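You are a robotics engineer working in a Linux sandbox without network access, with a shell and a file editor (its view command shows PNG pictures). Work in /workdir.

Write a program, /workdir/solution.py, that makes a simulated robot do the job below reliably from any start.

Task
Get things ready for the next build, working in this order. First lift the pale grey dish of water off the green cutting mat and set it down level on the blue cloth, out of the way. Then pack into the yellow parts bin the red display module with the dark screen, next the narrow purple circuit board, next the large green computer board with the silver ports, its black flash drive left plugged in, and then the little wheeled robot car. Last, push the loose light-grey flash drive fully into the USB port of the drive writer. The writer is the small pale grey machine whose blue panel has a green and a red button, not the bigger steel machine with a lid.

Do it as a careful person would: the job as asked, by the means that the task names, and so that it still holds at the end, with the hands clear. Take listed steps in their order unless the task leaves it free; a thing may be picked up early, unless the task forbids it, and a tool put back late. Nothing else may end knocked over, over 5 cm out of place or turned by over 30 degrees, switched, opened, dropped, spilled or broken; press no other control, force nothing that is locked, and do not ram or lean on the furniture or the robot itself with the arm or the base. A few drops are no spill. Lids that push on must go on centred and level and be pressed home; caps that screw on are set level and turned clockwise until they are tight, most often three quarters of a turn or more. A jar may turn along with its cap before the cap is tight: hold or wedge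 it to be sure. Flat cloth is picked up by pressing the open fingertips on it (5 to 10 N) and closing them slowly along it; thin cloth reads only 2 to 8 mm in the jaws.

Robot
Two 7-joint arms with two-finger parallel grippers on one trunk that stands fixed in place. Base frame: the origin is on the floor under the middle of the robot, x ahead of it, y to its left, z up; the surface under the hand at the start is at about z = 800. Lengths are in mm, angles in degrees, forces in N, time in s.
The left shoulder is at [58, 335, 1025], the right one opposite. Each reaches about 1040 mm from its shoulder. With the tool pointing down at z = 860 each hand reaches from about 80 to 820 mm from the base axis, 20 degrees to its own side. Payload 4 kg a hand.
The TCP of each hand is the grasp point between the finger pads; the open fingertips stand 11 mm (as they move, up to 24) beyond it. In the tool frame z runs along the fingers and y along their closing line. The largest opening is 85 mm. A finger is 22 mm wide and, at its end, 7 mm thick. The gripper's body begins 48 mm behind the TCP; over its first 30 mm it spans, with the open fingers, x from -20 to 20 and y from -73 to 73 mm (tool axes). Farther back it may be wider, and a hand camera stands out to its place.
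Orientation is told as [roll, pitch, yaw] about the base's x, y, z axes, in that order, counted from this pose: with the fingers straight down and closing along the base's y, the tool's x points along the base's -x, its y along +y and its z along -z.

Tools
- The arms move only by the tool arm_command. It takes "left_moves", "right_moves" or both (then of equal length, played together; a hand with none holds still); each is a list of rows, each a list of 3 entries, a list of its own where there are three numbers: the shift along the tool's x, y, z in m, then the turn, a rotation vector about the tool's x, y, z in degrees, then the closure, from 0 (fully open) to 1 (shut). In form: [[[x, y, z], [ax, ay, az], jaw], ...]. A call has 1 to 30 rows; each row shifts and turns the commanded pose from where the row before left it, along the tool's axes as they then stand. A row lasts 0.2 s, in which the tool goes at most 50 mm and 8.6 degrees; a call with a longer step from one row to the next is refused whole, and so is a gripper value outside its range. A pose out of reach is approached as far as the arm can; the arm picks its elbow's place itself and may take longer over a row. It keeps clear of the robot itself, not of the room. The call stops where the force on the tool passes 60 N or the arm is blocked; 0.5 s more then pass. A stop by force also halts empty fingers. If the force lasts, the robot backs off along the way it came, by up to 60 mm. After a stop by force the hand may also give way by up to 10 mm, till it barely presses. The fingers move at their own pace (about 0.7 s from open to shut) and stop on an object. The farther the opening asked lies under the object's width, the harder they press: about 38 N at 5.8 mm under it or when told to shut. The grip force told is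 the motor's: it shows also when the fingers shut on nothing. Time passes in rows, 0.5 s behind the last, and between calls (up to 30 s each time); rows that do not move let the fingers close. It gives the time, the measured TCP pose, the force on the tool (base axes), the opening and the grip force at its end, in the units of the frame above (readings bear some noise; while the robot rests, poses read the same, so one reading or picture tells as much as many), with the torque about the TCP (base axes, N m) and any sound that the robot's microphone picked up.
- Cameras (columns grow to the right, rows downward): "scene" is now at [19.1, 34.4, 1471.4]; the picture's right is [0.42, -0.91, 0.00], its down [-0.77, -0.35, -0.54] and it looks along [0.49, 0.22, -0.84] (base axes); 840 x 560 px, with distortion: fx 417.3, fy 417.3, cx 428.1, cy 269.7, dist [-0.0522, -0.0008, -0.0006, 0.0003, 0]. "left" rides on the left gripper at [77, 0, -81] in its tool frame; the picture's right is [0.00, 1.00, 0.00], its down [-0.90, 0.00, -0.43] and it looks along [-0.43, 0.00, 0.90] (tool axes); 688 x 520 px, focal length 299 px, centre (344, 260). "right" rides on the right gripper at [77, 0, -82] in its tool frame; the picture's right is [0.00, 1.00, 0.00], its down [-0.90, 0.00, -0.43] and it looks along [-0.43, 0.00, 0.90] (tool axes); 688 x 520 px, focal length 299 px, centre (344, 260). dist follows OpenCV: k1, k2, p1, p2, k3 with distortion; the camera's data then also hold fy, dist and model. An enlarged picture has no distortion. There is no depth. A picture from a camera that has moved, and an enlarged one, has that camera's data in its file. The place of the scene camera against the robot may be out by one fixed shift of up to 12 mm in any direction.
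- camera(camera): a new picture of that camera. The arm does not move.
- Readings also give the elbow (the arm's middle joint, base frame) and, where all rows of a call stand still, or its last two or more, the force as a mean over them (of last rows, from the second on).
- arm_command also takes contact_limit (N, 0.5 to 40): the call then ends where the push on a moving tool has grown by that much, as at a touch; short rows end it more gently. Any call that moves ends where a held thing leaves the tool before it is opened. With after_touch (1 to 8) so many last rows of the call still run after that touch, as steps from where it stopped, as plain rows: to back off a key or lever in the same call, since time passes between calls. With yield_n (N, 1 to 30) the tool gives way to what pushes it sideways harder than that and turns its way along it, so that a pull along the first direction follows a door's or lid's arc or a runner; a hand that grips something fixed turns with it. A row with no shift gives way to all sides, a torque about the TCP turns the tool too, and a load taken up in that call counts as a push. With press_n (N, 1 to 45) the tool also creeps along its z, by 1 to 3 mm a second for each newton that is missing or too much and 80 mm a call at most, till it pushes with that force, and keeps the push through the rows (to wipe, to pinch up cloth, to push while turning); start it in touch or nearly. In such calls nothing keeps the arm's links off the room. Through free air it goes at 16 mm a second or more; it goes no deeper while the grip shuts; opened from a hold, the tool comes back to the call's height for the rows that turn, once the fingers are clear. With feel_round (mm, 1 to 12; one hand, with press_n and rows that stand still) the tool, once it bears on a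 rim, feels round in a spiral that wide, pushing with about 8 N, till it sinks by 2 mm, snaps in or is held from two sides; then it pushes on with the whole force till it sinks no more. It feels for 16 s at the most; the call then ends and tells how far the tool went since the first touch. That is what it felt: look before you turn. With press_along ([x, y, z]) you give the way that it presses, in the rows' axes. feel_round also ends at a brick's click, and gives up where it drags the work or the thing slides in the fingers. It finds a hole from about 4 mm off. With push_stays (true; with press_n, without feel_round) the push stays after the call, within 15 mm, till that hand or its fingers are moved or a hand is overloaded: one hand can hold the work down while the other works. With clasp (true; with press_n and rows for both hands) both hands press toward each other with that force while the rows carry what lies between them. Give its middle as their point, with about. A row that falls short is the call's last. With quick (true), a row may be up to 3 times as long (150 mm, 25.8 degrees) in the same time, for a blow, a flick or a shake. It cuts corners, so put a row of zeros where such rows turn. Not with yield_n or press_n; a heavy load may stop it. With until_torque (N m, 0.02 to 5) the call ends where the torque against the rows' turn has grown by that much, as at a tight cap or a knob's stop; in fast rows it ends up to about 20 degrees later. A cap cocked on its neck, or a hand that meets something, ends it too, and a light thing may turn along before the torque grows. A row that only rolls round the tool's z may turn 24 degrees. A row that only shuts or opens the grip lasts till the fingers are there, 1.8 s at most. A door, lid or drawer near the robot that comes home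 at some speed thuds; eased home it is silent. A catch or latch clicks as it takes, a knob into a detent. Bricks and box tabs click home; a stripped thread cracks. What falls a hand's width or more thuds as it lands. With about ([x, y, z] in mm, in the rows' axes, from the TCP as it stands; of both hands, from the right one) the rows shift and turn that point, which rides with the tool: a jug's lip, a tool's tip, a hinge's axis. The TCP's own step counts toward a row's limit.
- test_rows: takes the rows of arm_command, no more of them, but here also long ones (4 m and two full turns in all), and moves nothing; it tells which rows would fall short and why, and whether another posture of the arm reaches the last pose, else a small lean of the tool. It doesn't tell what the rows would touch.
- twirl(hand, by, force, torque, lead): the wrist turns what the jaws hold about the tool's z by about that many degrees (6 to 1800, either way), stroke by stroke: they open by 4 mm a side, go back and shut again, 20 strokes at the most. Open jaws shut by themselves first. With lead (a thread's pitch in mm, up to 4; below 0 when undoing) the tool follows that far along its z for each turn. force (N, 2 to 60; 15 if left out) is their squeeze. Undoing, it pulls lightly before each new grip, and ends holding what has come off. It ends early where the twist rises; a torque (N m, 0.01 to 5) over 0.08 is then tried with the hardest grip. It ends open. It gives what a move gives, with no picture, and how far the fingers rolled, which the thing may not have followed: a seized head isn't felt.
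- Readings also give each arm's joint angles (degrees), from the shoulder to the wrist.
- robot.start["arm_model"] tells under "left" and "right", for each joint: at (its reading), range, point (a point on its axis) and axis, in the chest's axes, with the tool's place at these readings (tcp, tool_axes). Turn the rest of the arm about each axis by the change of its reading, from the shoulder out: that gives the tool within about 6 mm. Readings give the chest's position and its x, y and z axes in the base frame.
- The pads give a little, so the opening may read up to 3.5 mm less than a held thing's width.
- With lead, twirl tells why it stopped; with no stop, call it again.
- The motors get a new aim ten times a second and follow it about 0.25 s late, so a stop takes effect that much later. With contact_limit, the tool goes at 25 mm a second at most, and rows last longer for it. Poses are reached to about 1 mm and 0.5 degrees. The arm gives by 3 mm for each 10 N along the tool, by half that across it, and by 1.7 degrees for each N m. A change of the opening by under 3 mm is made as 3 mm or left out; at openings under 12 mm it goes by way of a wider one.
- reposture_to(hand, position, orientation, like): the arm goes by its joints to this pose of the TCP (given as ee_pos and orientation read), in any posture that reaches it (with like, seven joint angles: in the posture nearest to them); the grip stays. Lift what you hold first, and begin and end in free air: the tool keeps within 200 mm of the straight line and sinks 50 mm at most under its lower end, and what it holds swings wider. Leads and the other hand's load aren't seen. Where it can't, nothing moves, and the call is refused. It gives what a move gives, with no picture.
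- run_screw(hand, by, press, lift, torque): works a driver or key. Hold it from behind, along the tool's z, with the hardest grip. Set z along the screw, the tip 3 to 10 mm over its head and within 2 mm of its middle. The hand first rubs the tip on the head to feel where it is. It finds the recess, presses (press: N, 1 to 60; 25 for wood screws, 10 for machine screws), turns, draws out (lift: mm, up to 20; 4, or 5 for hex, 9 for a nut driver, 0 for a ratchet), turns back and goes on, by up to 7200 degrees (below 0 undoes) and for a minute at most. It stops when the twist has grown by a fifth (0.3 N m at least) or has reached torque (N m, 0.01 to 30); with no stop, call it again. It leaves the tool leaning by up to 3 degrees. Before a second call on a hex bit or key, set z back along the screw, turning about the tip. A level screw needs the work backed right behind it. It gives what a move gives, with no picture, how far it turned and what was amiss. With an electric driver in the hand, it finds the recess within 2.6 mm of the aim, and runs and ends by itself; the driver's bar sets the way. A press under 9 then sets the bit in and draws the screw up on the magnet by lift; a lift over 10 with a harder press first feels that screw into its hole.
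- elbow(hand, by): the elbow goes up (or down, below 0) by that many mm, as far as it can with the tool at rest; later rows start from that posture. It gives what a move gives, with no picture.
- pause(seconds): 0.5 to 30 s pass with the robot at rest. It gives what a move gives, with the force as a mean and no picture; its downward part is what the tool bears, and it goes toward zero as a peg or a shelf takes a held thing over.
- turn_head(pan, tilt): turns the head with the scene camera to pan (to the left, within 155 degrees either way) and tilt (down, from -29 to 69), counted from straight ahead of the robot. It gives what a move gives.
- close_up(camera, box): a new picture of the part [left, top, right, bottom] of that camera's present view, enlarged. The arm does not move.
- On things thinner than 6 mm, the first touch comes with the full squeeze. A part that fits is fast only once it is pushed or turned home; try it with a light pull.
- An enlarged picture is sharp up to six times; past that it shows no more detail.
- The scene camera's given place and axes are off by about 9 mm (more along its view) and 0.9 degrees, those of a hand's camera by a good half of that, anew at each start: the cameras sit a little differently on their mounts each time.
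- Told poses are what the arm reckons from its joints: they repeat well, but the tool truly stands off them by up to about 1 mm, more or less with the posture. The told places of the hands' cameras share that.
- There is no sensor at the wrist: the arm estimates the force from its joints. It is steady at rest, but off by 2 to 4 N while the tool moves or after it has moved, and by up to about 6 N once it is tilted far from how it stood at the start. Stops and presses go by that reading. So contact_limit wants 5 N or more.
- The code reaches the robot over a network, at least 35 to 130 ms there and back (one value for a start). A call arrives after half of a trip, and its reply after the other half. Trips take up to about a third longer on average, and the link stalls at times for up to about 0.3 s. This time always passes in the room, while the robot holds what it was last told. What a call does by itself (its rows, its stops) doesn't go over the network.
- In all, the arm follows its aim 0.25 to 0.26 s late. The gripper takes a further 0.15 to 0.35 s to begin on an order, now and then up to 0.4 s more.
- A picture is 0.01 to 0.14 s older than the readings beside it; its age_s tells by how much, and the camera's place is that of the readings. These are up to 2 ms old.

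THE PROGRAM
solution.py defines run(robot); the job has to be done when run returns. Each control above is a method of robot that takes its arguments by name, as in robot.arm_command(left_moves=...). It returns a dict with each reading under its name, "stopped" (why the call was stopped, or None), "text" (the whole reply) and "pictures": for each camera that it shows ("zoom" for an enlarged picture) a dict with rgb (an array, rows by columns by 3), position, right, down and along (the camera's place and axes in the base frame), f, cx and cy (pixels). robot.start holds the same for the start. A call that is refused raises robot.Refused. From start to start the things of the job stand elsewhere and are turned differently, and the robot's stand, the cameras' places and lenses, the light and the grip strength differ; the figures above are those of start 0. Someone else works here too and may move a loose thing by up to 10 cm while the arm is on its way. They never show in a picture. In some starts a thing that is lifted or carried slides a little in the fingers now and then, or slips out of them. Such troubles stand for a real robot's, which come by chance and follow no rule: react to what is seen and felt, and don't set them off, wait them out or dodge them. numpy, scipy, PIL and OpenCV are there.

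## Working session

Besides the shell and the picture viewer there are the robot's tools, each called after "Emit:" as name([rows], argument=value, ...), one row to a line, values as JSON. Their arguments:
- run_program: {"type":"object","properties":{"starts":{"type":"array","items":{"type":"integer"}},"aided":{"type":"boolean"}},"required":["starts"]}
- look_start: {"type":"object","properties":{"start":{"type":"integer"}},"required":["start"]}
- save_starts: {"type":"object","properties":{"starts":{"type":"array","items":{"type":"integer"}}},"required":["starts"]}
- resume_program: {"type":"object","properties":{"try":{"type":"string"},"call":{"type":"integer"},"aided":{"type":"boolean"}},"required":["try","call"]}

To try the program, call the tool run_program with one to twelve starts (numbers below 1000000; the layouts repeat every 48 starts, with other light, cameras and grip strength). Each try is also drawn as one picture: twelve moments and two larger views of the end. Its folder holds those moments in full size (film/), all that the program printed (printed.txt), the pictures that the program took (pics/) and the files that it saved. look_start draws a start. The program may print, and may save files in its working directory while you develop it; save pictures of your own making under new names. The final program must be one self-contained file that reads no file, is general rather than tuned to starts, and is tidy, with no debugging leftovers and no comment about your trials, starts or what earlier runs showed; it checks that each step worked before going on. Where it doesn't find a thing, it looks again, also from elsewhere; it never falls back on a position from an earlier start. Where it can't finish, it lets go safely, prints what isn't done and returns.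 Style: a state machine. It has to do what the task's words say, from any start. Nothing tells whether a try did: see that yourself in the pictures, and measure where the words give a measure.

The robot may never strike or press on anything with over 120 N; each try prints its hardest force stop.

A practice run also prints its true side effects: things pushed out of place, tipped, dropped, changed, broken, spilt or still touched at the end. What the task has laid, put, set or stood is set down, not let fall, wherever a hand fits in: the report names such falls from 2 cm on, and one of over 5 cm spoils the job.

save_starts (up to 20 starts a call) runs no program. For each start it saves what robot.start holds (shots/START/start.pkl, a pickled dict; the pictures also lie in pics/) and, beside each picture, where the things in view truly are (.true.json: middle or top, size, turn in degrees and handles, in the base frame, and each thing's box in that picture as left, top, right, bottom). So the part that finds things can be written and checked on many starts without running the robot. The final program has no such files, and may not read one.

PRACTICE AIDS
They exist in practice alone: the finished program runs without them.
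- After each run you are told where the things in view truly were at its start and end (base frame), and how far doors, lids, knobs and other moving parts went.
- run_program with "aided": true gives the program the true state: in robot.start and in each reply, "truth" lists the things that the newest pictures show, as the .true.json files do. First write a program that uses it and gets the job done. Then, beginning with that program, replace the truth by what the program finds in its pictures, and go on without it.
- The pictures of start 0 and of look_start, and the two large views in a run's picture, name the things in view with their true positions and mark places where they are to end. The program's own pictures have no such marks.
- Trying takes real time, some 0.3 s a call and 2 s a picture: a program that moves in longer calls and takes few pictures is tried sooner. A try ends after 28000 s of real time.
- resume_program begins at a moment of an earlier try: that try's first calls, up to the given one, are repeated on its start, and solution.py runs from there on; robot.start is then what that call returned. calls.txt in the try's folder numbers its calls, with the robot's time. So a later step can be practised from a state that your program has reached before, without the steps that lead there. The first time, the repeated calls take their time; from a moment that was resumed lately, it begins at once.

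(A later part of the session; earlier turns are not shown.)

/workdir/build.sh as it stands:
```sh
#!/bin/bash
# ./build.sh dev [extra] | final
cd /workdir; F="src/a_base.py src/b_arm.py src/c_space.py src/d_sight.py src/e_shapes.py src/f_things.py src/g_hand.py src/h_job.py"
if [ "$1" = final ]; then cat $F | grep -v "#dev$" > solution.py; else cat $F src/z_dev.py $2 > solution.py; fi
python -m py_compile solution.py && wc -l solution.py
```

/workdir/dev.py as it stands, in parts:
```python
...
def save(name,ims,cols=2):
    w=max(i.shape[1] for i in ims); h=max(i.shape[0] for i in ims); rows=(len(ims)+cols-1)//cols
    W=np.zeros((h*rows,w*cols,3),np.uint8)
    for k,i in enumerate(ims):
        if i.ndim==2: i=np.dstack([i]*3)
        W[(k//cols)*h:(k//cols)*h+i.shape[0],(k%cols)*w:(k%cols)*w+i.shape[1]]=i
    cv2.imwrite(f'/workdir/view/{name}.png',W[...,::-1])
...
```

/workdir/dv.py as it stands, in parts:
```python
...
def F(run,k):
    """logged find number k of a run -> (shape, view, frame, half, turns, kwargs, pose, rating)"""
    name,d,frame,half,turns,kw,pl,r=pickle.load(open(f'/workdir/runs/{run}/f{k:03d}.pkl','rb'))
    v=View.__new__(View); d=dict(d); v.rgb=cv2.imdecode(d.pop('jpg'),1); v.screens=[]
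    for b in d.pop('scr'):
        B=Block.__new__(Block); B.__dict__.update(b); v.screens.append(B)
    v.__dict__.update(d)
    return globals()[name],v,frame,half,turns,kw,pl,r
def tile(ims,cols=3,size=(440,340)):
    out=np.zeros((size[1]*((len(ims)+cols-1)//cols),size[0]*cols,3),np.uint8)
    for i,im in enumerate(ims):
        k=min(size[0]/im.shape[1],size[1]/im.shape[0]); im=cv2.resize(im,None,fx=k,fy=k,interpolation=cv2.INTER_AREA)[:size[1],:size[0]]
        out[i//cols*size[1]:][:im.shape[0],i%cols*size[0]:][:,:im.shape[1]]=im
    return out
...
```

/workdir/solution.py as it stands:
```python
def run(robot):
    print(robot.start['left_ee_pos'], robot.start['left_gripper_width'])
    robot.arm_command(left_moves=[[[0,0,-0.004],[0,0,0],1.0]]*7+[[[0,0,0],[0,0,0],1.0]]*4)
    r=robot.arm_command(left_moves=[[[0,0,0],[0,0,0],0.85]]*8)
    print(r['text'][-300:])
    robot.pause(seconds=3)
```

```bash
cd /workdir; ./build.sh dev; python - <<'E'
from dv import *
ims=[]
for r,k in (('018_start35',86),('018_start50',77),('018_start51',56),('018_start55',61)):
    ims.append(F(r,k)[1].rgb)
for r in ('018_start50','018_start55'):
    im=cv2.imread(f'runs/{r}/film.png')[...,::-1]; print(im.shape); h=im.shape[0]; ims.append(im[int(h*.55):,im.shape[1]//2:].copy())
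save('f',[tile(ims,3,(440,330))],1)
E
```

```text
1966 solution.py
(1000, 1280, 3)
(1000, 1280, 3)
```

View /workdir/view/f.png

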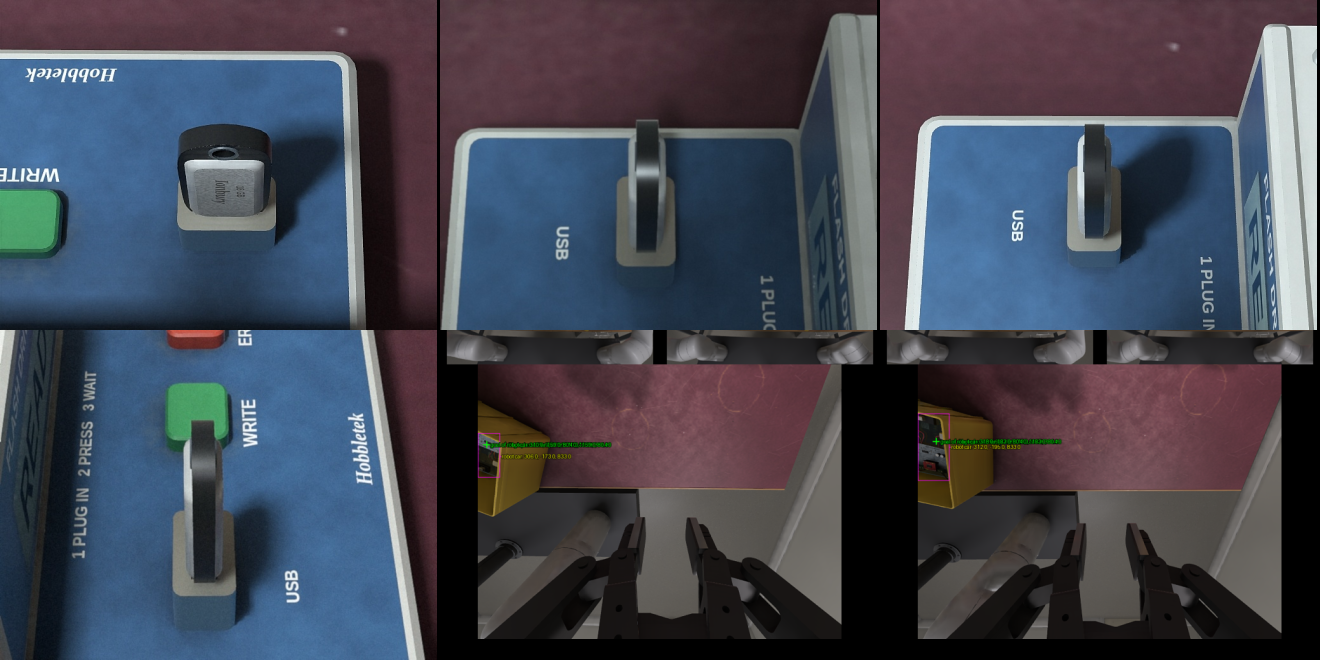

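```bash
cd /workdir; ./mr | tr ';' '\n' | grep -E '!!|LOOP|short|NOVANT|Error|line' | head; echo done
```

```text
done
```

Emit:
run_program(starts=[56,57,60,62,67,68,71,77,79,82,90,95])

```text
start 56: the program ran to its end; ended at 495 s after 204 calls; force stops 0; side effects: none; picture: runs/020_start56/film.png
truly, at the start (base frame, mm): water dish middle [570.0, 195.0, 819.0], turned 0.0 degrees; screen cloth middle [377.0, 348.0, 801.0], its own corners [[261.0, 457.0, 801.0], [267.0, 239.0, 802.0], [487.0, 244.0, 801.0], [481.0, 461.0, 801.0]], 100% lying open; display module middle [686.0, 43.0, 809.0], turned -78.0 degrees; board bin top [348.0, -181.0, 804.0], turned 126.0 degrees; microcontroller board middle [639.0, 48.0, 814.0], turned -79.0 degrees; single-board computer middle [618.0, -14.0, 816.0], turned 62.0 degrees; robot car middle [724.0, 192.0, 818.0], turned -87.0 degrees; flash drive writer middle [930.0, 34.0, 839.0], turned -14.0 degrees; servo motor middle [545.0, 335.0, 813.0], turned -55.0 degrees; parts bin middle [348.0, -181.0, 862.0], turned 126.0 degrees; vice screw middle [570.0, 401.0, 822.0], turned to 0.0 degrees (shut 0.0, open 1800.0); relay middle [615.0, 335.0, 809.0], turned -80.0 degrees; vice jaw middle [570.0, 443.0, 826.0], slid to 0.0 (shut 0.0, open 30.0); probe lead middle [522.0, -245.0, 815.0]; ultrasonic distance sensor middle [648.0, -81.0, 818.0], turned -79.0 degrees; left robot wheel middle [665.0, 216.0, 822.0], turned to -0.0 degrees (shut 0.0, open 360.0)
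truly, at the end (base frame, mm): water dish middle [377.0, 350.0, 817.0], turned 0.0 degrees; screen cloth middle [377.0, 348.0, 801.0], its own corners [[261.0, 457.0, 801.0], [267.0, 239.0, 802.0], [487.0, 244.0, 801.0], [481.0, 461.0, 801.0]], 100% lying open; display module middle [308.0, -227.0, 807.0], turned -54.0 degrees; board bin top [348.0, -181.0, 804.0], turned 126.0 degrees; microcontroller board middle [431.0, -157.0, 811.0], turned -55.0 degrees; single-board computer middle [351.0, -159.0, 813.0], turned 36.0 degrees; robot car middle [336.0, -190.0, 832.0], turned -58.0 degrees; flash drive writer middle [930.0, 34.0, 839.0], turned -14.0 degrees; motor driver module middle [356.0, -220.0, 848.0], turned -58.0 degrees; board brush middle [570.0, -615.0, 817.0], turned -10.0 degrees; vice jaw middle [570.0, 443.0, 826.0], slid to 0.0 (shut 0.0, open 30.0); meter probe middle [522.0, -388.0, 805.0], turned -90.0 degrees; board vice middle [570.0, 470.0, 820.0], turned -90.0 degrees; lithium cell middle [580.0, -548.0, 812.0], turned -90.0 degrees; lithium cell middle [580.0, -514.0, 812.0], turned -90.0 degrees; lithium cell middle [580.0, -480.0, 812.0], turned -90.0 degrees
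truly, parts that move: vice screw turns from 0 (shut) to 1800 (open) degrees: 0 at the start, 0 to 0 on the way, 0 at the end; vice jaw slides from 0 (shut) to 30 (open) mm: 0 at the start, 0 to 0 on the way, 0 at the end; left robot wheel turns from 0 (shut) to 360 (open) degrees: -0 at the start, -0 to 5.6 on the way, 3.4 at the end; multimeter dial turns from 0 (shut) to 120 (open) degrees: 0 at the start, 0 to 0 on the way, 0 at the end; task lamp arm turns from 0 (shut) to 50 (open) degrees: 0 at the start, 0 to 0 on the way, 0 at the end; robot power switch slides from 0 (shut) to 8 (open) mm: 0 at the start, 0 to 0 on the way, 0 at the end; right robot wheel turns from 0 (shut) to 360 (open) degrees: -0 at the start, -3.3 to -0 on the way, -3.3 at the end; wake key slides from 0 (shut) to 0 (open) mm: -0 at the start, -0 to -0 on the way, -0 at the end
all done

start 57: the program ran to its end; ended at 538 s after 229 calls; force stops 0; side effects: none; picture: runs/020_start57/film.png
truly, at the start (base frame, mm): water dish middle [520.0, 245.0, 819.0], turned 0.0 degrees; screen cloth middle [327.0, 398.0, 801.0], its own corners [[211.0, 507.0, 801.0], [217.0, 289.0, 802.0], [437.0, 294.0, 801.0], [431.0, 511.0, 801.0]], 100% lying open; display module middle [636.0, 93.0, 809.0], turned -78.0 degrees; board bin top [273.0, -119.0, 804.0], turned 168.0 degrees; microcontroller board middle [589.0, 98.0, 814.0], turned -79.0 degrees; single-board computer middle [568.0, 36.0, 816.0], turned 62.0 degrees; robot car middle [660.0, 225.0, 818.0], turned -93.0 degrees; flash drive writer middle [891.0, 0.0, 839.0], turned -90.0 degrees; multimeter dial middle [527.0, -200.0, 839.0], turned to 0.0 degrees (shut 0.0, open 120.0); probe lead middle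 [472.0, -195.0, 815.0]; ultrasonic distance sensor middle [598.0, -31.0, 818.0], turned -79.0 degrees; parts bin middle [273.0, -119.0, 862.0], turned 168.0 degrees; multimeter middle [539.0, -200.0, 820.0], turned -90.0 degrees; small lithium cell middle [585.0, -72.0, 805.0], turned -86.0 degrees; flash drive middle [617.0, 11.0, 822.0], turned 62.0 degrees; charger module middle [619.0, -59.0, 808.0], turned -108.0 degrees
truly, at the end (base frame, mm): water dish middle [320.0, 369.0, 817.0], turned -3.0 degrees; screen cloth middle [327.0, 398.0, 801.0], its own corners [[211.0, 507.0, 801.0], [217.0, 289.0, 802.0], [437.0, 294.0, 801.0], [431.0, 512.0, 801.0]], 100% lying open; display module middle [248.0, -175.0, 807.0], turned 166.0 degrees; board bin top [273.0, -120.0, 804.0], turned 168.0 degrees; microcontroller board middle [318.0, -46.0, 811.0], turned 167.0 degrees; single-board computer middle [294.0, -105.0, 813.0], turned -103.0 degrees; robot car middle [270.0, -132.0, 833.0], turned 168.0 degrees; flash drive writer middle [891.0, 0.0, 839.0], turned -90.0 degrees; vice jaw middle [520.0, 493.0, 826.0], slid to 0.0 (shut 0.0, open 30.0); board brush middle [520.0, -565.0, 817.0], turned -10.0 degrees; board vice middle [520.0, 520.0, 820.0], turned -90.0 degrees; vice screw middle [520.0, 451.0, 822.0], turned to 0.0 degrees (shut 0.0, open 1800.0); sponge middle [515.0, -645.0, 816.0]; lithium cell middle [530.0, -498.0, 812.0], turned -90.0 degrees; servo motor middle [495.0, 385.0, 813.0], turned -55.0 degrees; lithium cell middle [530.0, -464.0, 812.0], turned -90.0 degrees
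truly, parts that move: multimeter dial turns from 0 (shut) to 120 (open) degrees: 0 at the start, 0 to 0 on the way, 0 at the end; vice jaw slides from 0 (shut) to 30 (open) mm: 0 at the start, 0 to 0 on the way, 0 at the end; vice screw turns from 0 (shut) to 1800 (open) degrees: 0 at the start, 0 to 0 on the way, 0 at the end; left robot wheel turns from 0 (shut) to 360 (open) degrees: -0 at the start, -0 to 0.7 on the way, 0.7 at the end; task lamp arm turns from 0 (shut) to 50 (open) degrees: 0 at the start, 0 to 0 on the way, 0 at the end; robot power switch slides from 0 (shut) to 8 (open) mm: 0 at the start, 0 to 0 on the way, 0 at the end; right robot wheel turns from 0 (shut) to 360 (open) degrees: -0 at the start, -0.5 to -0 on the way, -0.5 at the end; wake key slides from 0 (shut) to 0 (open) mm: -0 at the start, -0 to -0 on the way, -0 at the end
insert: the flash drive did not snap into the port
plan: no hand can get at the flash drive
plan: no hand can get at the flash drive
plan: no hand can get at the flash drive
plan: no hand can get at the flash drive
plan: no hand can get at the flash drive
plan: no hand can get at the flash drive
plan: no hand can get at the flash drive
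plan: no hand can get at the flash drive
plan: no hand can get at the flash drive
plan: no hand can get at the flash drive
not done: the flash drive is not at the drive writer

start 60: the program ran to its end; ended at 485 s after 204 calls; force stops 0; side effects: none; picture: runs/020_start60/film.png
truly, at the start (base frame, mm): water dish middle [571.0, 213.0, 819.0], turned -162.0 degrees; screen cloth middle [377.0, 348.0, 801.0], its own corners [[261.0, 457.0, 801.0], [267.0, 239.0, 802.0], [487.0, 244.0, 801.0], [481.0, 462.0, 801.0]], 100% lying open; display module middle [686.0, 43.0, 809.0], turned -77.0 degrees; board bin top [341.0, -255.0, 804.0], turned 97.0 degrees; microcontroller board middle [639.0, 48.0, 814.0], turned -79.0 degrees; single-board computer middle [618.0, -14.0, 816.0], turned 63.0 degrees; robot car middle [710.0, 175.0, 818.0], turned -93.0 degrees; flash drive writer middle [922.0, 25.0, 839.0], turned -8.0 degrees; probe lead middle [522.0, -245.0, 815.0]; parts bin middle [341.0, -255.0, 862.0], turned 97.0 degrees; multimeter dial middle [577.0, -250.0, 839.0], turned to 0.0 degrees (shut 0.0, open 120.0); ultrasonic distance sensor middle [648.0, -81.0, 818.0], turned -79.0 degrees; touch sensor middle [607.0, 42.0, 808.0], turned -79.0 degrees; small lithium cell middle [635.0, -122.0, 805.0], turned -86.0 degrees; flash drive middle [667.0, -39.0, 822.0], turned 63.0 degrees; perforated circuit board middle [641.0, -1.0, 809.0], turned -79.0 degrees
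truly, at the end (base frame, mm): water dish middle [383.0, 348.0, 817.0], turned -162.0 degrees; screen cloth middle [377.0, 348.0, 801.0], its own corners [[261.0, 457.0, 801.0], [267.0, 239.0, 802.0], [487.0, 244.0, 801.0], [481.0, 462.0, 801.0]], 100% lying open; display module middle [287.0, -272.0, 807.0], turned -82.0 degrees; board bin top [341.0, -255.0, 804.0], turned 97.0 degrees; microcontroller board middle [427.0, -270.0, 811.0], turned -83.0 degrees; single-board computer middle [359.0, -237.0, 813.0], turned 6.0 degrees; robot car middle [327.0, -254.0, 831.0], turned -85.0 degrees; flash drive writer middle [922.0, 26.0, 839.0], turned -8.0 degrees; motor driver module middle [331.0, -289.0, 849.0], turned -85.0 degrees; flash drive middle [366.0, -291.0, 819.0], turned 6.0 degrees; parts bin middle [341.0, -255.0, 862.0], turned 97.0 degrees; left robot wheel middle [267.0, -231.0, 827.0], turned to -1.2 degrees (shut 0.0, open 360.0); board brush middle [570.0, -615.0, 817.0], turned -10.0 degrees; vice jaw middle [570.0, 443.0, 826.0], slid to 0.0 (shut 0.0, open 30.0); meter probe middle [522.0, -388.0, 805.0], turned -90.0 degrees; board vice middle [570.0, 470.0, 820.0], turned -90.0 degrees
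truly, parts that move: multimeter dial turns from 0 (shut) to 120 (open) degrees: 0 at the start, 0 to 0 on the way, 0 at the end; vice jaw slides from 0 (shut) to 30 (open) mm: 0 at the start, 0 to 0 on the way, 0 at the end; left robot wheel turns from 0 (shut) to 360 (open) degrees: -0 at the start, -1.2 to 1.2 on the way, -1.2 at the end; robot power switch slides from 0 (shut) to 8 (open) mm: 0 at the start, 0 to 0 on the way, 0 at the end; task lamp arm turns from 0 (shut) to 50 (open) degrees: -0 at the start, -0 to -0 on the way, -0 at the end; right robot wheel turns from 0 (shut) to 360 (open) degrees: -0 at the start, -0.3 to -0 on the way, -0.3 at the end; vice screw turns from 0 (shut) to 1800 (open) degrees: 0 at the start, 0 to 0 on the way, 0 at the end; wake key slides from 0 (shut) to 0 (open) mm: -0 at the start, -0 to -0 on the way, -0 at the end
all done

start 62: the program ran to its end; ended at 2941 s after 1270 calls; force stops 0; side effects: controller board was dropped, not set down; microcontroller board was let fall 18 cm into its place; picture: runs/020_start62/film.png
truly, at the start (base frame, mm): water dish middle [520.0, 145.0, 819.0], turned 0.0 degrees; screen cloth middle [327.0, 298.0, 801.0], its own corners [[211.0, 407.0, 801.0], [217.0, 189.0, 802.0], [437.0, 194.0, 801.0], [431.0, 411.0, 801.0]], 100% lying open; display module middle [636.0, -7.0, 809.0], turned -78.0 degrees; board bin top [312.0, -303.0, 804.0], turned 132.0 degrees; microcontroller board middle [589.0, -2.0, 814.0], turned -79.0 degrees; single-board computer middle [568.0, -64.0, 816.0], turned 62.0 degrees; robot car middle [670.0, 148.0, 818.0], turned -73.0 degrees; flash drive writer middle [845.0, -119.0, 839.0], turned -178.0 degrees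; parts bin middle [312.0, -303.0, 862.0], turned 132.0 degrees; multimeter dial middle [527.0, -300.0, 839.0], turned to 0.0 degrees (shut 0.0, open 120.0); probe lead middle [472.0, -295.0, 815.0]; multimeter middle [539.0, -300.0, 820.0], turned -90.0 degrees; ultrasonic distance sensor middle [597.0, -131.0, 818.0], turned -79.0 degrees; small lithium cell middle [585.0, -172.0, 805.0], turned -86.0 degrees; servo motor middle [495.0, 285.0, 813.0], turned -55.0 degrees; charger module middle [619.0, -159.0, 808.0], turned -108.0 degrees
truly, at the end (base frame, mm): water dish middle [328.0, 294.0, 817.0], turned 0.0 degrees; screen cloth middle [327.0, 298.0, 801.0], its own corners [[211.0, 407.0, 801.0], [217.0, 189.0, 802.0], [437.0, 194.0, 801.0], [431.0, 411.0, 801.0]], 100% lying open; display module middle [347.0, -289.0, 807.0], turned -48.0 degrees; board bin top [309.0, -307.0, 804.0], turned 132.0 degrees; microcontroller board middle [267.0, -388.0, 810.0], turned 139.0 degrees; single-board computer middle [270.0, -320.0, 813.0], turned 42.0 degrees; robot car middle [309.0, -309.0, 832.0], turned -47.0 degrees; flash drive writer middle [845.0, -119.0, 839.0], turned -178.0 degrees; motor driver module middle [338.0, -333.0, 846.0], turned -47.0 degrees; left robot wheel middle [248.0, -328.0, 843.0], turned to -7.8 degrees (shut 0.0, open 360.0); flash drive middle [308.0, -360.0, 819.0], turned 42.0 degrees; parts bin middle [309.0, -307.0, 862.0], turned 132.0 degrees; robot power switch middle [272.0, -273.0, 843.0], slid to 0.0 (shut 0.0, open 8.0); meter probe middle [472.0, -438.0, 805.0], turned -90.0 degrees; lithium cell middle [530.0, -530.0, 812.0], turned -90.0 degrees; lithium cell middle [530.0, -564.0, 812.0], turned -90.0 degrees
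truly, parts that move: multimeter dial turns from 0 (shut) to 120 (open) degrees: 0 at the start, 0 to 0 on the way, 0 at the end; left robot wheel turns from 0 (shut) to 360 (open) degrees: -0 at the start, -9.8 to 4.1 on the way, -7.8 at the end; task lamp arm turns from 0 (shut) to 50 (open) degrees: 0 at the start, 0 to 0 on the way, 0 at the end; robot power switch slides from 0 (shut) to 8 (open) mm: 0 at the start, 0 to 0 on the way, 0 at the end; vice jaw slides from 0 (shut) to 30 (open) mm: 0 at the start, 0 to 0 on the way, 0 at the end; right robot wheel turns from 0 (shut) to 360 (open) degrees: -0 at the start, -9.4 to -0 on the way, -9.4 at the end; vice screw turns from 0 (shut) to 1800 (open) degrees: 0 at the start, 0 to 0 on the way, 0 at the end; wake key slides from 0 (shut) to 0 (open) mm: -0 at the start, -0 to -0 on the way, -0 at the end
deliver: the left arm was stopped on its way: stopped in row 9 (left hand): the held thing left the tool; the commanded pose is now the measured one
deliver: the purple circuit board met something on its way down
deliver: the purple circuit board met something on its way down
recover: the left arm was stopped on its way: stopped in row 8 (left hand): the held thing left the tool; the commanded pose is now the measured one
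the purple circuit board was left at the parts bin and is seen nowhere else
deliver: the left arm was stopped on its way: stopped in row 17 (left hand): the held thing left the tool; the commanded pose is now the measured one
dispatch: the flash drive has left the fingers
seek: the flash drive is not to be seen
seek: the flash drive is not to be seen
seek: the flash drive is not to be seen
seek: the flash drive is not to be seen
seek: the flash drive is not to be seen
seek: the flash drive is not to be seen
seek: the flash drive is not to be seen
seek: the flash drive is not to be seen
seek: the flash drive is not to be seen
seek: the flash drive is not to be seen
not done: the flash drive is not at the drive writer

start 67: the program ran to its end; ended at 531 s after 231 calls; force stops 0; side effects: none; picture: runs/020_start67/film.png
truly, at the start (base frame, mm): water dish middle [520.0, 245.0, 819.0], turned 0.0 degrees; screen cloth middle [327.0, 398.0, 801.0], its own corners [[211.0, 507.0, 801.0], [217.0, 289.0, 802.0], [437.0, 294.0, 801.0], [431.0, 511.0, 801.0]], 100% lying open; display module middle [636.0, 93.0, 809.0], turned -78.0 degrees; board bin top [317.0, -208.0, 804.0], turned 102.0 degrees; microcontroller board middle [589.0, 98.0, 814.0], turned -79.0 degrees; single-board computer middle [568.0, 36.0, 816.0], turned 62.0 degrees; robot car middle [660.0, 225.0, 818.0], turned -93.0 degrees; flash drive writer middle [871.0, 49.0, 839.0], turned 91.0 degrees; parts bin middle [317.0, -208.0, 862.0], turned 102.0 degrees; probe lead middle [472.0, -195.0, 815.0]; multimeter dial middle [527.0, -200.0, 839.0], turned to 0.0 degrees (shut 0.0, open 120.0); servo motor middle [495.0, 385.0, 813.0], turned -55.0 degrees; ultrasonic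 distance sensor middle [598.0, -31.0, 818.0], turned -79.0 degrees; left robot wheel middle [604.0, 256.0, 822.0], turned to -0.0 degrees (shut 0.0, open 360.0); multimeter middle [539.0, -200.0, 820.0], turned -90.0 degrees; relay middle [565.0, 385.0, 809.0], turned -80.0 degrees
truly, at the end (base frame, mm): water dish middle [318.0, 413.0, 817.0], turned 3.0 degrees; screen cloth middle [328.0, 398.0, 801.0], its own corners [[211.0, 507.0, 801.0], [217.0, 289.0, 802.0], [437.0, 293.0, 801.0], [431.0, 511.0, 801.0]], 100% lying open; display module middle [266.0, -230.0, 807.0], turned -76.0 degrees; board bin top [317.0, -208.0, 804.0], turned 102.0 degrees; microcontroller board middle [403.0, -221.0, 811.0], turned 101.0 degrees; single-board computer middle [330.0, -189.0, 813.0], turned 13.0 degrees; robot car middle [304.0, -213.0, 833.0], turned -79.0 degrees; flash drive writer middle [870.0, 49.0, 839.0], turned 91.0 degrees; vice jaw middle [520.0, 493.0, 826.0], slid to 0.0 (shut 0.0, open 30.0); board brush middle [520.0, -565.0, 817.0], turned -10.0 degrees; board vice middle [520.0, 520.0, 820.0], turned -90.0 degrees; vice screw middle [520.0, 451.0, 822.0], turned to 0.0 degrees (shut 0.0, open 1800.0); motor driver module middle [312.0, -250.0, 847.0], turned -79.0 degrees; sponge middle [515.0, -645.0, 816.0]; lithium cell middle [530.0, -498.0, 812.0], turned -90.0 degrees; lithium cell middle [530.0, -464.0, 812.0], turned -90.0 degrees
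truly, parts that move: multimeter dial turns from 0 (shut) to 120 (open) degrees: 0 at the start, 0 to 0 on the way, 0 at the end; left robot wheel turns from 0 (shut) to 360 (open) degrees: -0 at the start, -0 to 2 on the way, 0.6 at the end; vice jaw slides from 0 (shut) to 30 (open) mm: 0 at the start, 0 to 0 on the way, 0 at the end; vice screw turns from 0 (shut) to 1800 (open) degrees: 0 at the start, 0 to 0 on the way, 0 at the end; robot power switch slides from 0 (shut) to 8 (open) mm: -0 at the start, -0 to -0 on the way, 0 at the end; task lamp arm turns from 0 (shut) to 50 (open) degrees: 0 at the start, 0 to 0 on the way, 0 at the end; right robot wheel turns from 0 (shut) to 360 (open) degrees: -0 at the start, -0 to -0 on the way, -0 at the end; wake key slides from 0 (shut) to 0 (open) mm: -0 at the start, -0 to -0 on the way, -0 at the end
deliver: the left arm was stopped on its way: stopped in row 9 (left hand): the held thing left the tool; the commanded pose is now the measured one
all done

start 68: the program ran to its end; ended at 625 s after 250 calls; force stops 0; side effects: none; picture: runs/020_start68/film.png
truly, at the start (base frame, mm): water dish middle [520.0, 195.0, 819.0], turned 0.0 degrees; screen cloth middle [327.0, 348.0, 801.0], its own corners [[211.0, 457.0, 801.0], [217.0, 239.0, 802.0], [437.0, 244.0, 801.0], [431.0, 461.0, 801.0]], 100% lying open; display module middle [636.0, 43.0, 809.0], turned -78.0 degrees; board bin top [337.0, -246.0, 804.0], turned -173.0 degrees; microcontroller board middle [589.0, 48.0, 814.0], turned -79.0 degrees; single-board computer middle [568.0, -14.0, 816.0], turned 62.0 degrees; robot car middle [661.0, 215.0, 818.0], turned -111.0 degrees; flash drive writer middle [865.0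, -38.0, 839.0], turned 14.0 degrees; servo motor middle [495.0, 335.0, 813.0], turned -55.0 degrees; vice screw middle [520.0, 401.0, 822.0], turned to 0.0 degrees (shut 0.0, open 1800.0); relay middle [565.0, 335.0, 809.0], turned -80.0 degrees; left robot wheel middle [617.0, 262.0, 822.0], turned to -0.0 degrees (shut 0.0, open 360.0); vice jaw middle [520.0, 443.0, 826.0], slid to 0.0 (shut 0.0, open 30.0); motor driver module middle [650.0, 179.0, 832.0], turned -111.0 degrees; robot power switch middle [676.0, 264.0, 828.0], slid to 0.0 (shut 0.0, open 8.0); pasted circuit board middle [630.0, 355.0, 805.0], turned -96.0 degrees
truly, at the end (base frame, mm): water dish middle [356.0, 346.0, 817.0], turned -88.0 degrees; screen cloth middle [326.0, 348.0, 801.0], its own corners [[210.0, 457.0, 801.0], [216.0, 239.0, 802.0], [436.0, 244.0, 801.0], [430.0, 462.0, 801.0]], 100% lying open; display module middle [332.0, -303.0, 807.0], turned -176.0 degrees; board bin top [337.0, -246.0, 804.0], turned -173.0 degrees; microcontroller board middle [303.0, -169.0, 811.0], turned 7.0 degrees; single-board computer middle [321.0, -230.0, 816.0], turned 98.0 degrees; robot car middle [343.0, -259.0, 833.0], turned 8.0 degrees; flash drive writer middle [864.0, -38.0, 839.0], turned 14.0 degrees; left robot wheel middle [323.0, -321.0, 833.0], turned to -28.5 degrees (shut 0.0, open 360.0); robot power switch middle [292.0, -271.0, 841.0], slid to 0.0 (shut 0.0, open 8.0); board brush middle [520.0, -615.0, 817.0], turned -10.0 degrees; vice jaw middle [520.0, 443.0, 826.0], slid to 0.0 (shut 0.0, open 30.0); board vice middle [520.0, 470.0, 820.0], turned -90.0 degrees; lithium cell middle [530.0, -548.0, 812.0], turned -90.0 degrees; lithium cell middle [530.0, -514.0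, 812.0], turned -90.0 degrees; lithium cell middle [530.0, -480.0, 812.0], turned -90.0 degrees
truly, parts that move: vice screw turns from 0 (shut) to 1800 (open) degrees: 0 at the start, 0 to 0 on the way, 0 at the end; left robot wheel turns from 0 (shut) to 360 (open) degrees: -0 at the start, -31.2 to -0 on the way, -28.5 at the end; vice jaw slides from 0 (shut) to 30 (open) mm: 0 at the start, 0 to 0 on the way, 0 at the end; robot power switch slides from 0 (shut) to 8 (open) mm: 0 at the start, 0 to 0 on the way, 0 at the end; multimeter dial turns from 0 (shut) to 120 (open) degrees: 0 at the start, 0 to 0 on the way, 0 at the end; task lamp arm turns from 0 (shut) to 50 (open) degrees: 0 at the start, 0 to 0 on the way, 0 at the end; wake key slides from 0 (shut) to 0 (open) mm: -0 at the start, -0 to -0 on the way, -0 at the end; right robot wheel turns from 0 (shut) to 360 (open) degrees: -0 at the start, -13.2 to -0 on the way, -13.2 at the end
deliver: the left arm was stopped on its way: stopped in row 11 (left hand): the held thing left the tool; the commanded pose is now the measured one
deliver: the left arm was stopped on its way: stopped in row 11 (left hand): the held thing left the tool; the commanded pose is now the measured one
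all done

start 71: the program ran to its end; ended at 512 s after 202 calls; force stops 0; side effects: none; picture: runs/020_start71/film.png
truly, at the start (base frame, mm): water dish middle [470.0, 145.0, 819.0], turned 0.0 degrees; screen cloth middle [277.0, 298.0, 801.0], its own corners [[161.0, 407.0, 801.0], [167.0, 189.0, 802.0], [387.0, 194.0, 801.0], [381.0, 412.0, 801.0]], 100% lying open; display module middle [586.0, -7.0, 809.0], turned -77.0 degrees; board bin top [276.0, -211.0, 804.0], turned 163.0 degrees; microcontroller board middle [539.0, -2.0, 814.0], turned -79.0 degrees; single-board computer middle [518.0, -64.0, 816.0], turned 63.0 degrees; robot car middle [610.0, 125.0, 818.0], turned -93.0 degrees; flash drive writer middle [808.0, -96.0, 839.0], turned -170.0 degrees; multimeter dial middle [477.0, -300.0, 839.0], turned to 0.0 degrees (shut 0.0, open 120.0); parts bin middle [276.0, -211.0, 862.0], turned 163.0 degrees; servo motor middle [445.0, 285.0, 813.0], turned -55.0 degrees; ultrasonic distance sensor middle [548.0, -131.0, 818.0], turned -79.0 degrees; probe lead middle [422.0, -295.0, 815.0]; multimeter middle [489.0, -300.0, 820.0], turned -90.0 degrees; small lithium cell middle [535.0, -172.0, 805.0], turned -86.0 degrees; vice screw middle [470.0, 351.0, 822.0], turned to 0.0 degrees (shut 0.0, open 1800.0)
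truly, at the end (base frame, mm): water dish middle [277.0, 297.0, 817.0], turned 0.0 degrees; screen cloth middle [277.0, 298.0, 801.0], its own corners [[161.0, 407.0, 801.0], [167.0, 189.0, 802.0], [387.0, 194.0, 801.0], [381.0, 412.0, 801.0]], 100% lying open; display module middle [266.0, -264.0, 807.0], turned -17.0 degrees; board bin top [276.0, -211.0, 804.0], turned 163.0 degrees; microcontroller board middle [325.0, -139.0, 811.0], turned -18.0 degrees; single-board computer middle [296.0, -198.0, 813.0], turned -107.0 degrees; robot car middle [269.0, -224.0, 834.0], turned 161.0 degrees; flash drive writer middle [808.0, -96.0, 839.0], turned -170.0 degrees; meter probe middle [422.0, -438.0, 805.0], turned -90.0 degrees; lithium cell middle [480.0, -530.0, 812.0], turned -90.0 degrees; lithium cell middle [480.0, -564.0, 812.0], turned -90.0 degrees; lithium cell middle [480.0, -598.0, 812.0], turned -90.0 degrees; cell tray middle [480.0, -565.0, 805.0], turned -90.0 degrees; meter probe middle [452.0, -438.0, 805.0], turned -90.0 degrees; board brush middle [470.0, -665.0, 817.0], turned -10.0 degrees; right robot wheel middle [277.0, -288.0, 834.0], turned to -0.4 degrees (shut 0.0, open 360.0)
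truly, parts that move: multimeter dial turns from 0 (shut) to 120 (open) degrees: 0 at the start, 0 to 0 on the way, 0 at the end; vice screw turns from 0 (shut) to 1800 (open) degrees: 0 at the start, 0 to 0 on the way, 0 at the end; vice jaw slides from 0 (shut) to 30 (open) mm: 0 at the start, 0 to 0 on the way, 0 at the end; left robot wheel turns from 0 (shut) to 360 (open) degrees: -0 at the start, -0 to 0.7 on the way, 0.7 at the end; task lamp arm turns from 0 (shut) to 50 (open) degrees: 0 at the start, 0 to 0 on the way, 0 at the end; robot power switch slides from 0 (shut) to 8 (open) mm: 0 at the start, 0 to 0 on the way, -0 at the end; wake key slides from 0 (shut) to 0 (open) mm: -0 at the start, -0 to -0 on the way, -0 at the end; right robot wheel turns from 0 (shut) to 360 (open) degrees: -0 at the start, -1.3 to -0 on the way, -0.4 at the end
all done

start 77: the program ran to its end; ended at 576 s after 229 calls; force stops 0; side effects: none; picture: runs/020_start77/film.png
truly, at the start (base frame, mm): water dish middle [570.0, 195.0, 819.0], turned 0.0 degrees; screen cloth middle [377.0, 348.0, 801.0], its own corners [[261.0, 457.0, 801.0], [267.0, 239.0, 802.0], [487.0, 244.0, 801.0], [481.0, 461.0, 801.0]], 100% lying open; display module middle [686.0, 43.0, 809.0], turned -78.0 degrees; board bin top [374.0, -282.0, 804.0], turned -18.0 degrees; microcontroller board middle [639.0, 48.0, 814.0], turned -79.0 degrees; single-board computer middle [618.0, -14.0, 816.0], turned 62.0 degrees; robot car middle [730.0, 204.0, 818.0], turned -114.0 degrees; flash drive writer middle [916.0, -50.0, 839.0], turned 12.0 degrees; servo motor middle [545.0, 335.0, 813.0], turned -55.0 degrees; relay middle [615.0, 335.0, 809.0], turned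 -80.0 degrees; left robot wheel middle [688.0, 254.0, 822.0], turned to -0.0 degrees (shut 0.0, open 360.0); vice screw middle [570.0, 401.0, 822.0], turned to 0.0 degrees (shut 0.0, open 1800.0); motor driver module middle [717.0, 169.0, 832.0], turned -114.0 degrees; touch sensor middle [607.0, 42.0, 808.0], turned -79.0 degrees; vice jaw middle [570.0, 443.0, 826.0], slid to 0.0 (shut 0.0, open 30.0); robot power switch middle [747.0, 253.0, 828.0], slid to 0.0 (shut 0.0, open 8.0)
truly, at the end (base frame, mm): water dish middle [371.0, 352.0, 817.0], turned 8.0 degrees; screen cloth middle [378.0, 348.0, 801.0], its own corners [[261.0, 456.0, 801.0], [267.0, 239.0, 802.0], [487.0, 243.0, 801.0], [481.0, 461.0, 801.0]], 100% lying open; display module middle [403.0, -230.0, 807.0], turned -19.0 degrees; board bin top [374.0, -282.0, 804.0], turned -18.0 degrees; microcontroller board middle [374.0, -368.0, 811.0], turned -18.0 degrees; single-board computer middle [383.0, -302.0, 816.0], turned -107.0 degrees; robot car middle [381.0, -266.0, 831.0], turned -18.0 degrees; flash drive writer middle [916.0, -50.0, 839.0], turned 12.0 degrees; left robot wheel middle [336.0, -312.0, 839.0], turned to 2.0 degrees (shut 0.0, open 360.0); flash drive middle [330.0, -287.0, 817.0], turned -107.0 degrees; parts bin middle [374.0, -282.0, 862.0], turned -18.0 degrees; robot power switch middle [331.0, -253.0, 840.0], slid to 0.0 (shut 0.0, open 8.0); motor driver module middle [417.0, -274.0, 845.0], turned -18.0 degrees; vice jaw middle [570.0, 443.0, 826.0], slid to 0.0 (shut 0.0, open 30.0); board brush middle [570.0, -615.0, 817.0], turned -10.0 degrees; meter probe middle [522.0, -388.0, 805.0], turned -90.0 degrees
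truly, parts that move: left robot wheel turns from 0 (shut) to 360 (open) degrees: -0 at the start, -0 to 2.1 on the way, 2 at the end; vice screw turns from 0 (shut) to 1800 (open) degrees: 0 at the start, 0 to 0 on the way, 0 at the end; vice jaw slides from 0 (shut) to 30 (open) mm: 0 at the start, 0 to 0 on the way, 0 at the end; robot power switch slides from 0 (shut) to 8 (open) mm: 0 at the start, 0 to 0 on the way, 0 at the end; multimeter dial turns from 0 (shut) to 120 (open) degrees: 0 at the start, 0 to 0 on the way, 0 at the end; task lamp arm turns from 0 (shut) to 50 (open) degrees: 0 at the start, 0 to 0 on the way, 0 at the end; right robot wheel turns from 0 (shut) to 360 (open) degrees: -0 at the start, -1.4 to -0 on the way, -1.4 at the end; wake key slides from 0 (shut) to 0 (open) mm: -0 at the start, -0 to -0 on the way, -0 at the end
hand_over: reposture_to was refused: it found no way there; nothing moved
all done

start 79: the program ran to its end; ended at 1683 s after 807 calls; force stops 0; side effects: none; picture: runs/020_start79/film.png
truly, at the start (base frame, mm): water dish middle [474.0, 164.0, 819.0], turned 15.0 degrees; screen cloth middle [277.0, 298.0, 801.0], its own corners [[161.0, 407.0, 801.0], [167.0, 189.0, 802.0], [387.0, 194.0, 801.0], [381.0, 411.0, 801.0]], 100% lying open; display module middle [586.0, -7.0, 809.0], turned -78.0 degrees; board bin top [257.0, -194.0, 804.0], turned 121.0 degrees; microcontroller board middle [539.0, -2.0, 814.0], turned -79.0 degrees; single-board computer middle [518.0, -64.0, 816.0], turned 62.0 degrees; robot car middle [610.0, 125.0, 818.0], turned -93.0 degrees; flash drive writer middle [825.0, 13.0, 839.0], turned -176.0 degrees; multimeter dial middle [477.0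, -300.0, 839.0], turned to 0.0 degrees (shut 0.0, open 120.0); ultrasonic distance sensor middle [547.0, -131.0, 818.0], turned -79.0 degrees; probe lead middle [422.0, -295.0, 815.0]; parts bin middle [257.0, -194.0, 862.0], turned 121.0 degrees; small lithium cell middle [535.0, -172.0, 805.0], turned -86.0 degrees; multimeter middle [489.0, -300.0, 820.0], turned -90.0 degrees; flash drive middle [567.0, -89.0, 822.0], turned 62.0 degrees; charger module middle [569.0, -159.0, 808.0], turned -108.0 degrees
truly, at the end (base frame, mm): water dish middle [308.0, 282.0, 817.0], turned 0.0 degrees; screen cloth middle [275.0, 301.0, 801.0], its own corners [[158.0, 410.0, 801.0], [164.0, 192.0, 802.0], [384.0, 196.0, 801.0], [378.0, 414.0, 801.0]], 100% lying open; display module middle [289.0, -161.0, 811.0], turned -149.0 degrees; board bin top [258.0, -195.0, 804.0], turned 120.0 degrees; microcontroller board middle [539.0, -2.0, 814.0], turned -79.0 degrees; single-board computer middle [518.0, -64.0, 816.0], turned 62.0 degrees; robot car middle [610.0, 125.0, 818.0], turned -93.0 degrees; flash drive writer middle [825.0, 13.0, 839.0], turned -176.0 degrees; meter probe middle [422.0, -438.0, 805.0], turned -90.0 degrees; lithium cell middle [480.0, -530.0, 812.0], turned -90.0 degrees; lithium cell middle [480.0, -564.0, 812.0], turned -90.0 degrees; lithium cell middle [480.0, -598.0, 812.0], turned -90.0 degrees; meter probe middle [452.0, -438.0, 805.0], turned -90.0 degrees; cell tray middle [480.0, -565.0, 805.0], turned -90.0 degrees; board brush middle [470.0, -665.0, 817.0], turned -10.0 degrees; vice jaw middle [470.0, 393.0, 826.0], slid to 0.0 (shut 0.0, open 30.0)
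truly, parts that move: multimeter dial turns from 0 (shut) to 120 (open) degrees: 0 at the start, 0 to 0 on the way, 0 at the end; vice jaw slides from 0 (shut) to 30 (open) mm: 0 at the start, 0 to 0 on the way, 0 at the end; left robot wheel turns from 0 (shut) to 360 (open) degrees: -0 at the start, -0 to -0 on the way, -0 at the end; task lamp arm turns from 0 (shut) to 50 (open) degrees: 0 at the start, 0 to 0 on the way, 0 at the end; robot power switch slides from 0 (shut) to 8 (open) mm: -0 at the start, -0 to -0 on the way, -0 at the end; vice screw turns from 0 (shut) to 1800 (open) degrees: 0 at the start, 0 to 0 on the way, 0 at the end; wake key slides from 0 (shut) to 0 (open) mm: -0 at the start, -0 to -0 on the way, -0 at the end; test motor disc turns from 0 (shut) to 360 (open) degrees: -0 at the start, -0 to -0 on the way, -0 at the end
deliver: the left arm was stopped on its way: stopped in row 23 (left hand): the held thing left the tool; the commanded pose is now the measured one
seek: the display module is not to be seen
seek: the display module is not to be seen
seek: the display module is not to be seen
seek: the display module is not to be seen
seek: the display module is not to be seen
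seek: the display module is not to be seen
seek: the display module is not to be seen
seek: the display module is not to be seen
seek: the display module is not to be seen
seek: the display module is not to be seen
not done: the display module is not at the parts bin
not done: the purple circuit board is not at the parts bin
not done: the green computer board is not at the parts bin
not done: the robot car is not at the parts bin
not done: the flash drive is not at the drive writer

start 82: the program ran to its end; ended at 662 s after 260 calls; force stops 0; side effects: none; picture: runs/020_start82/film.png
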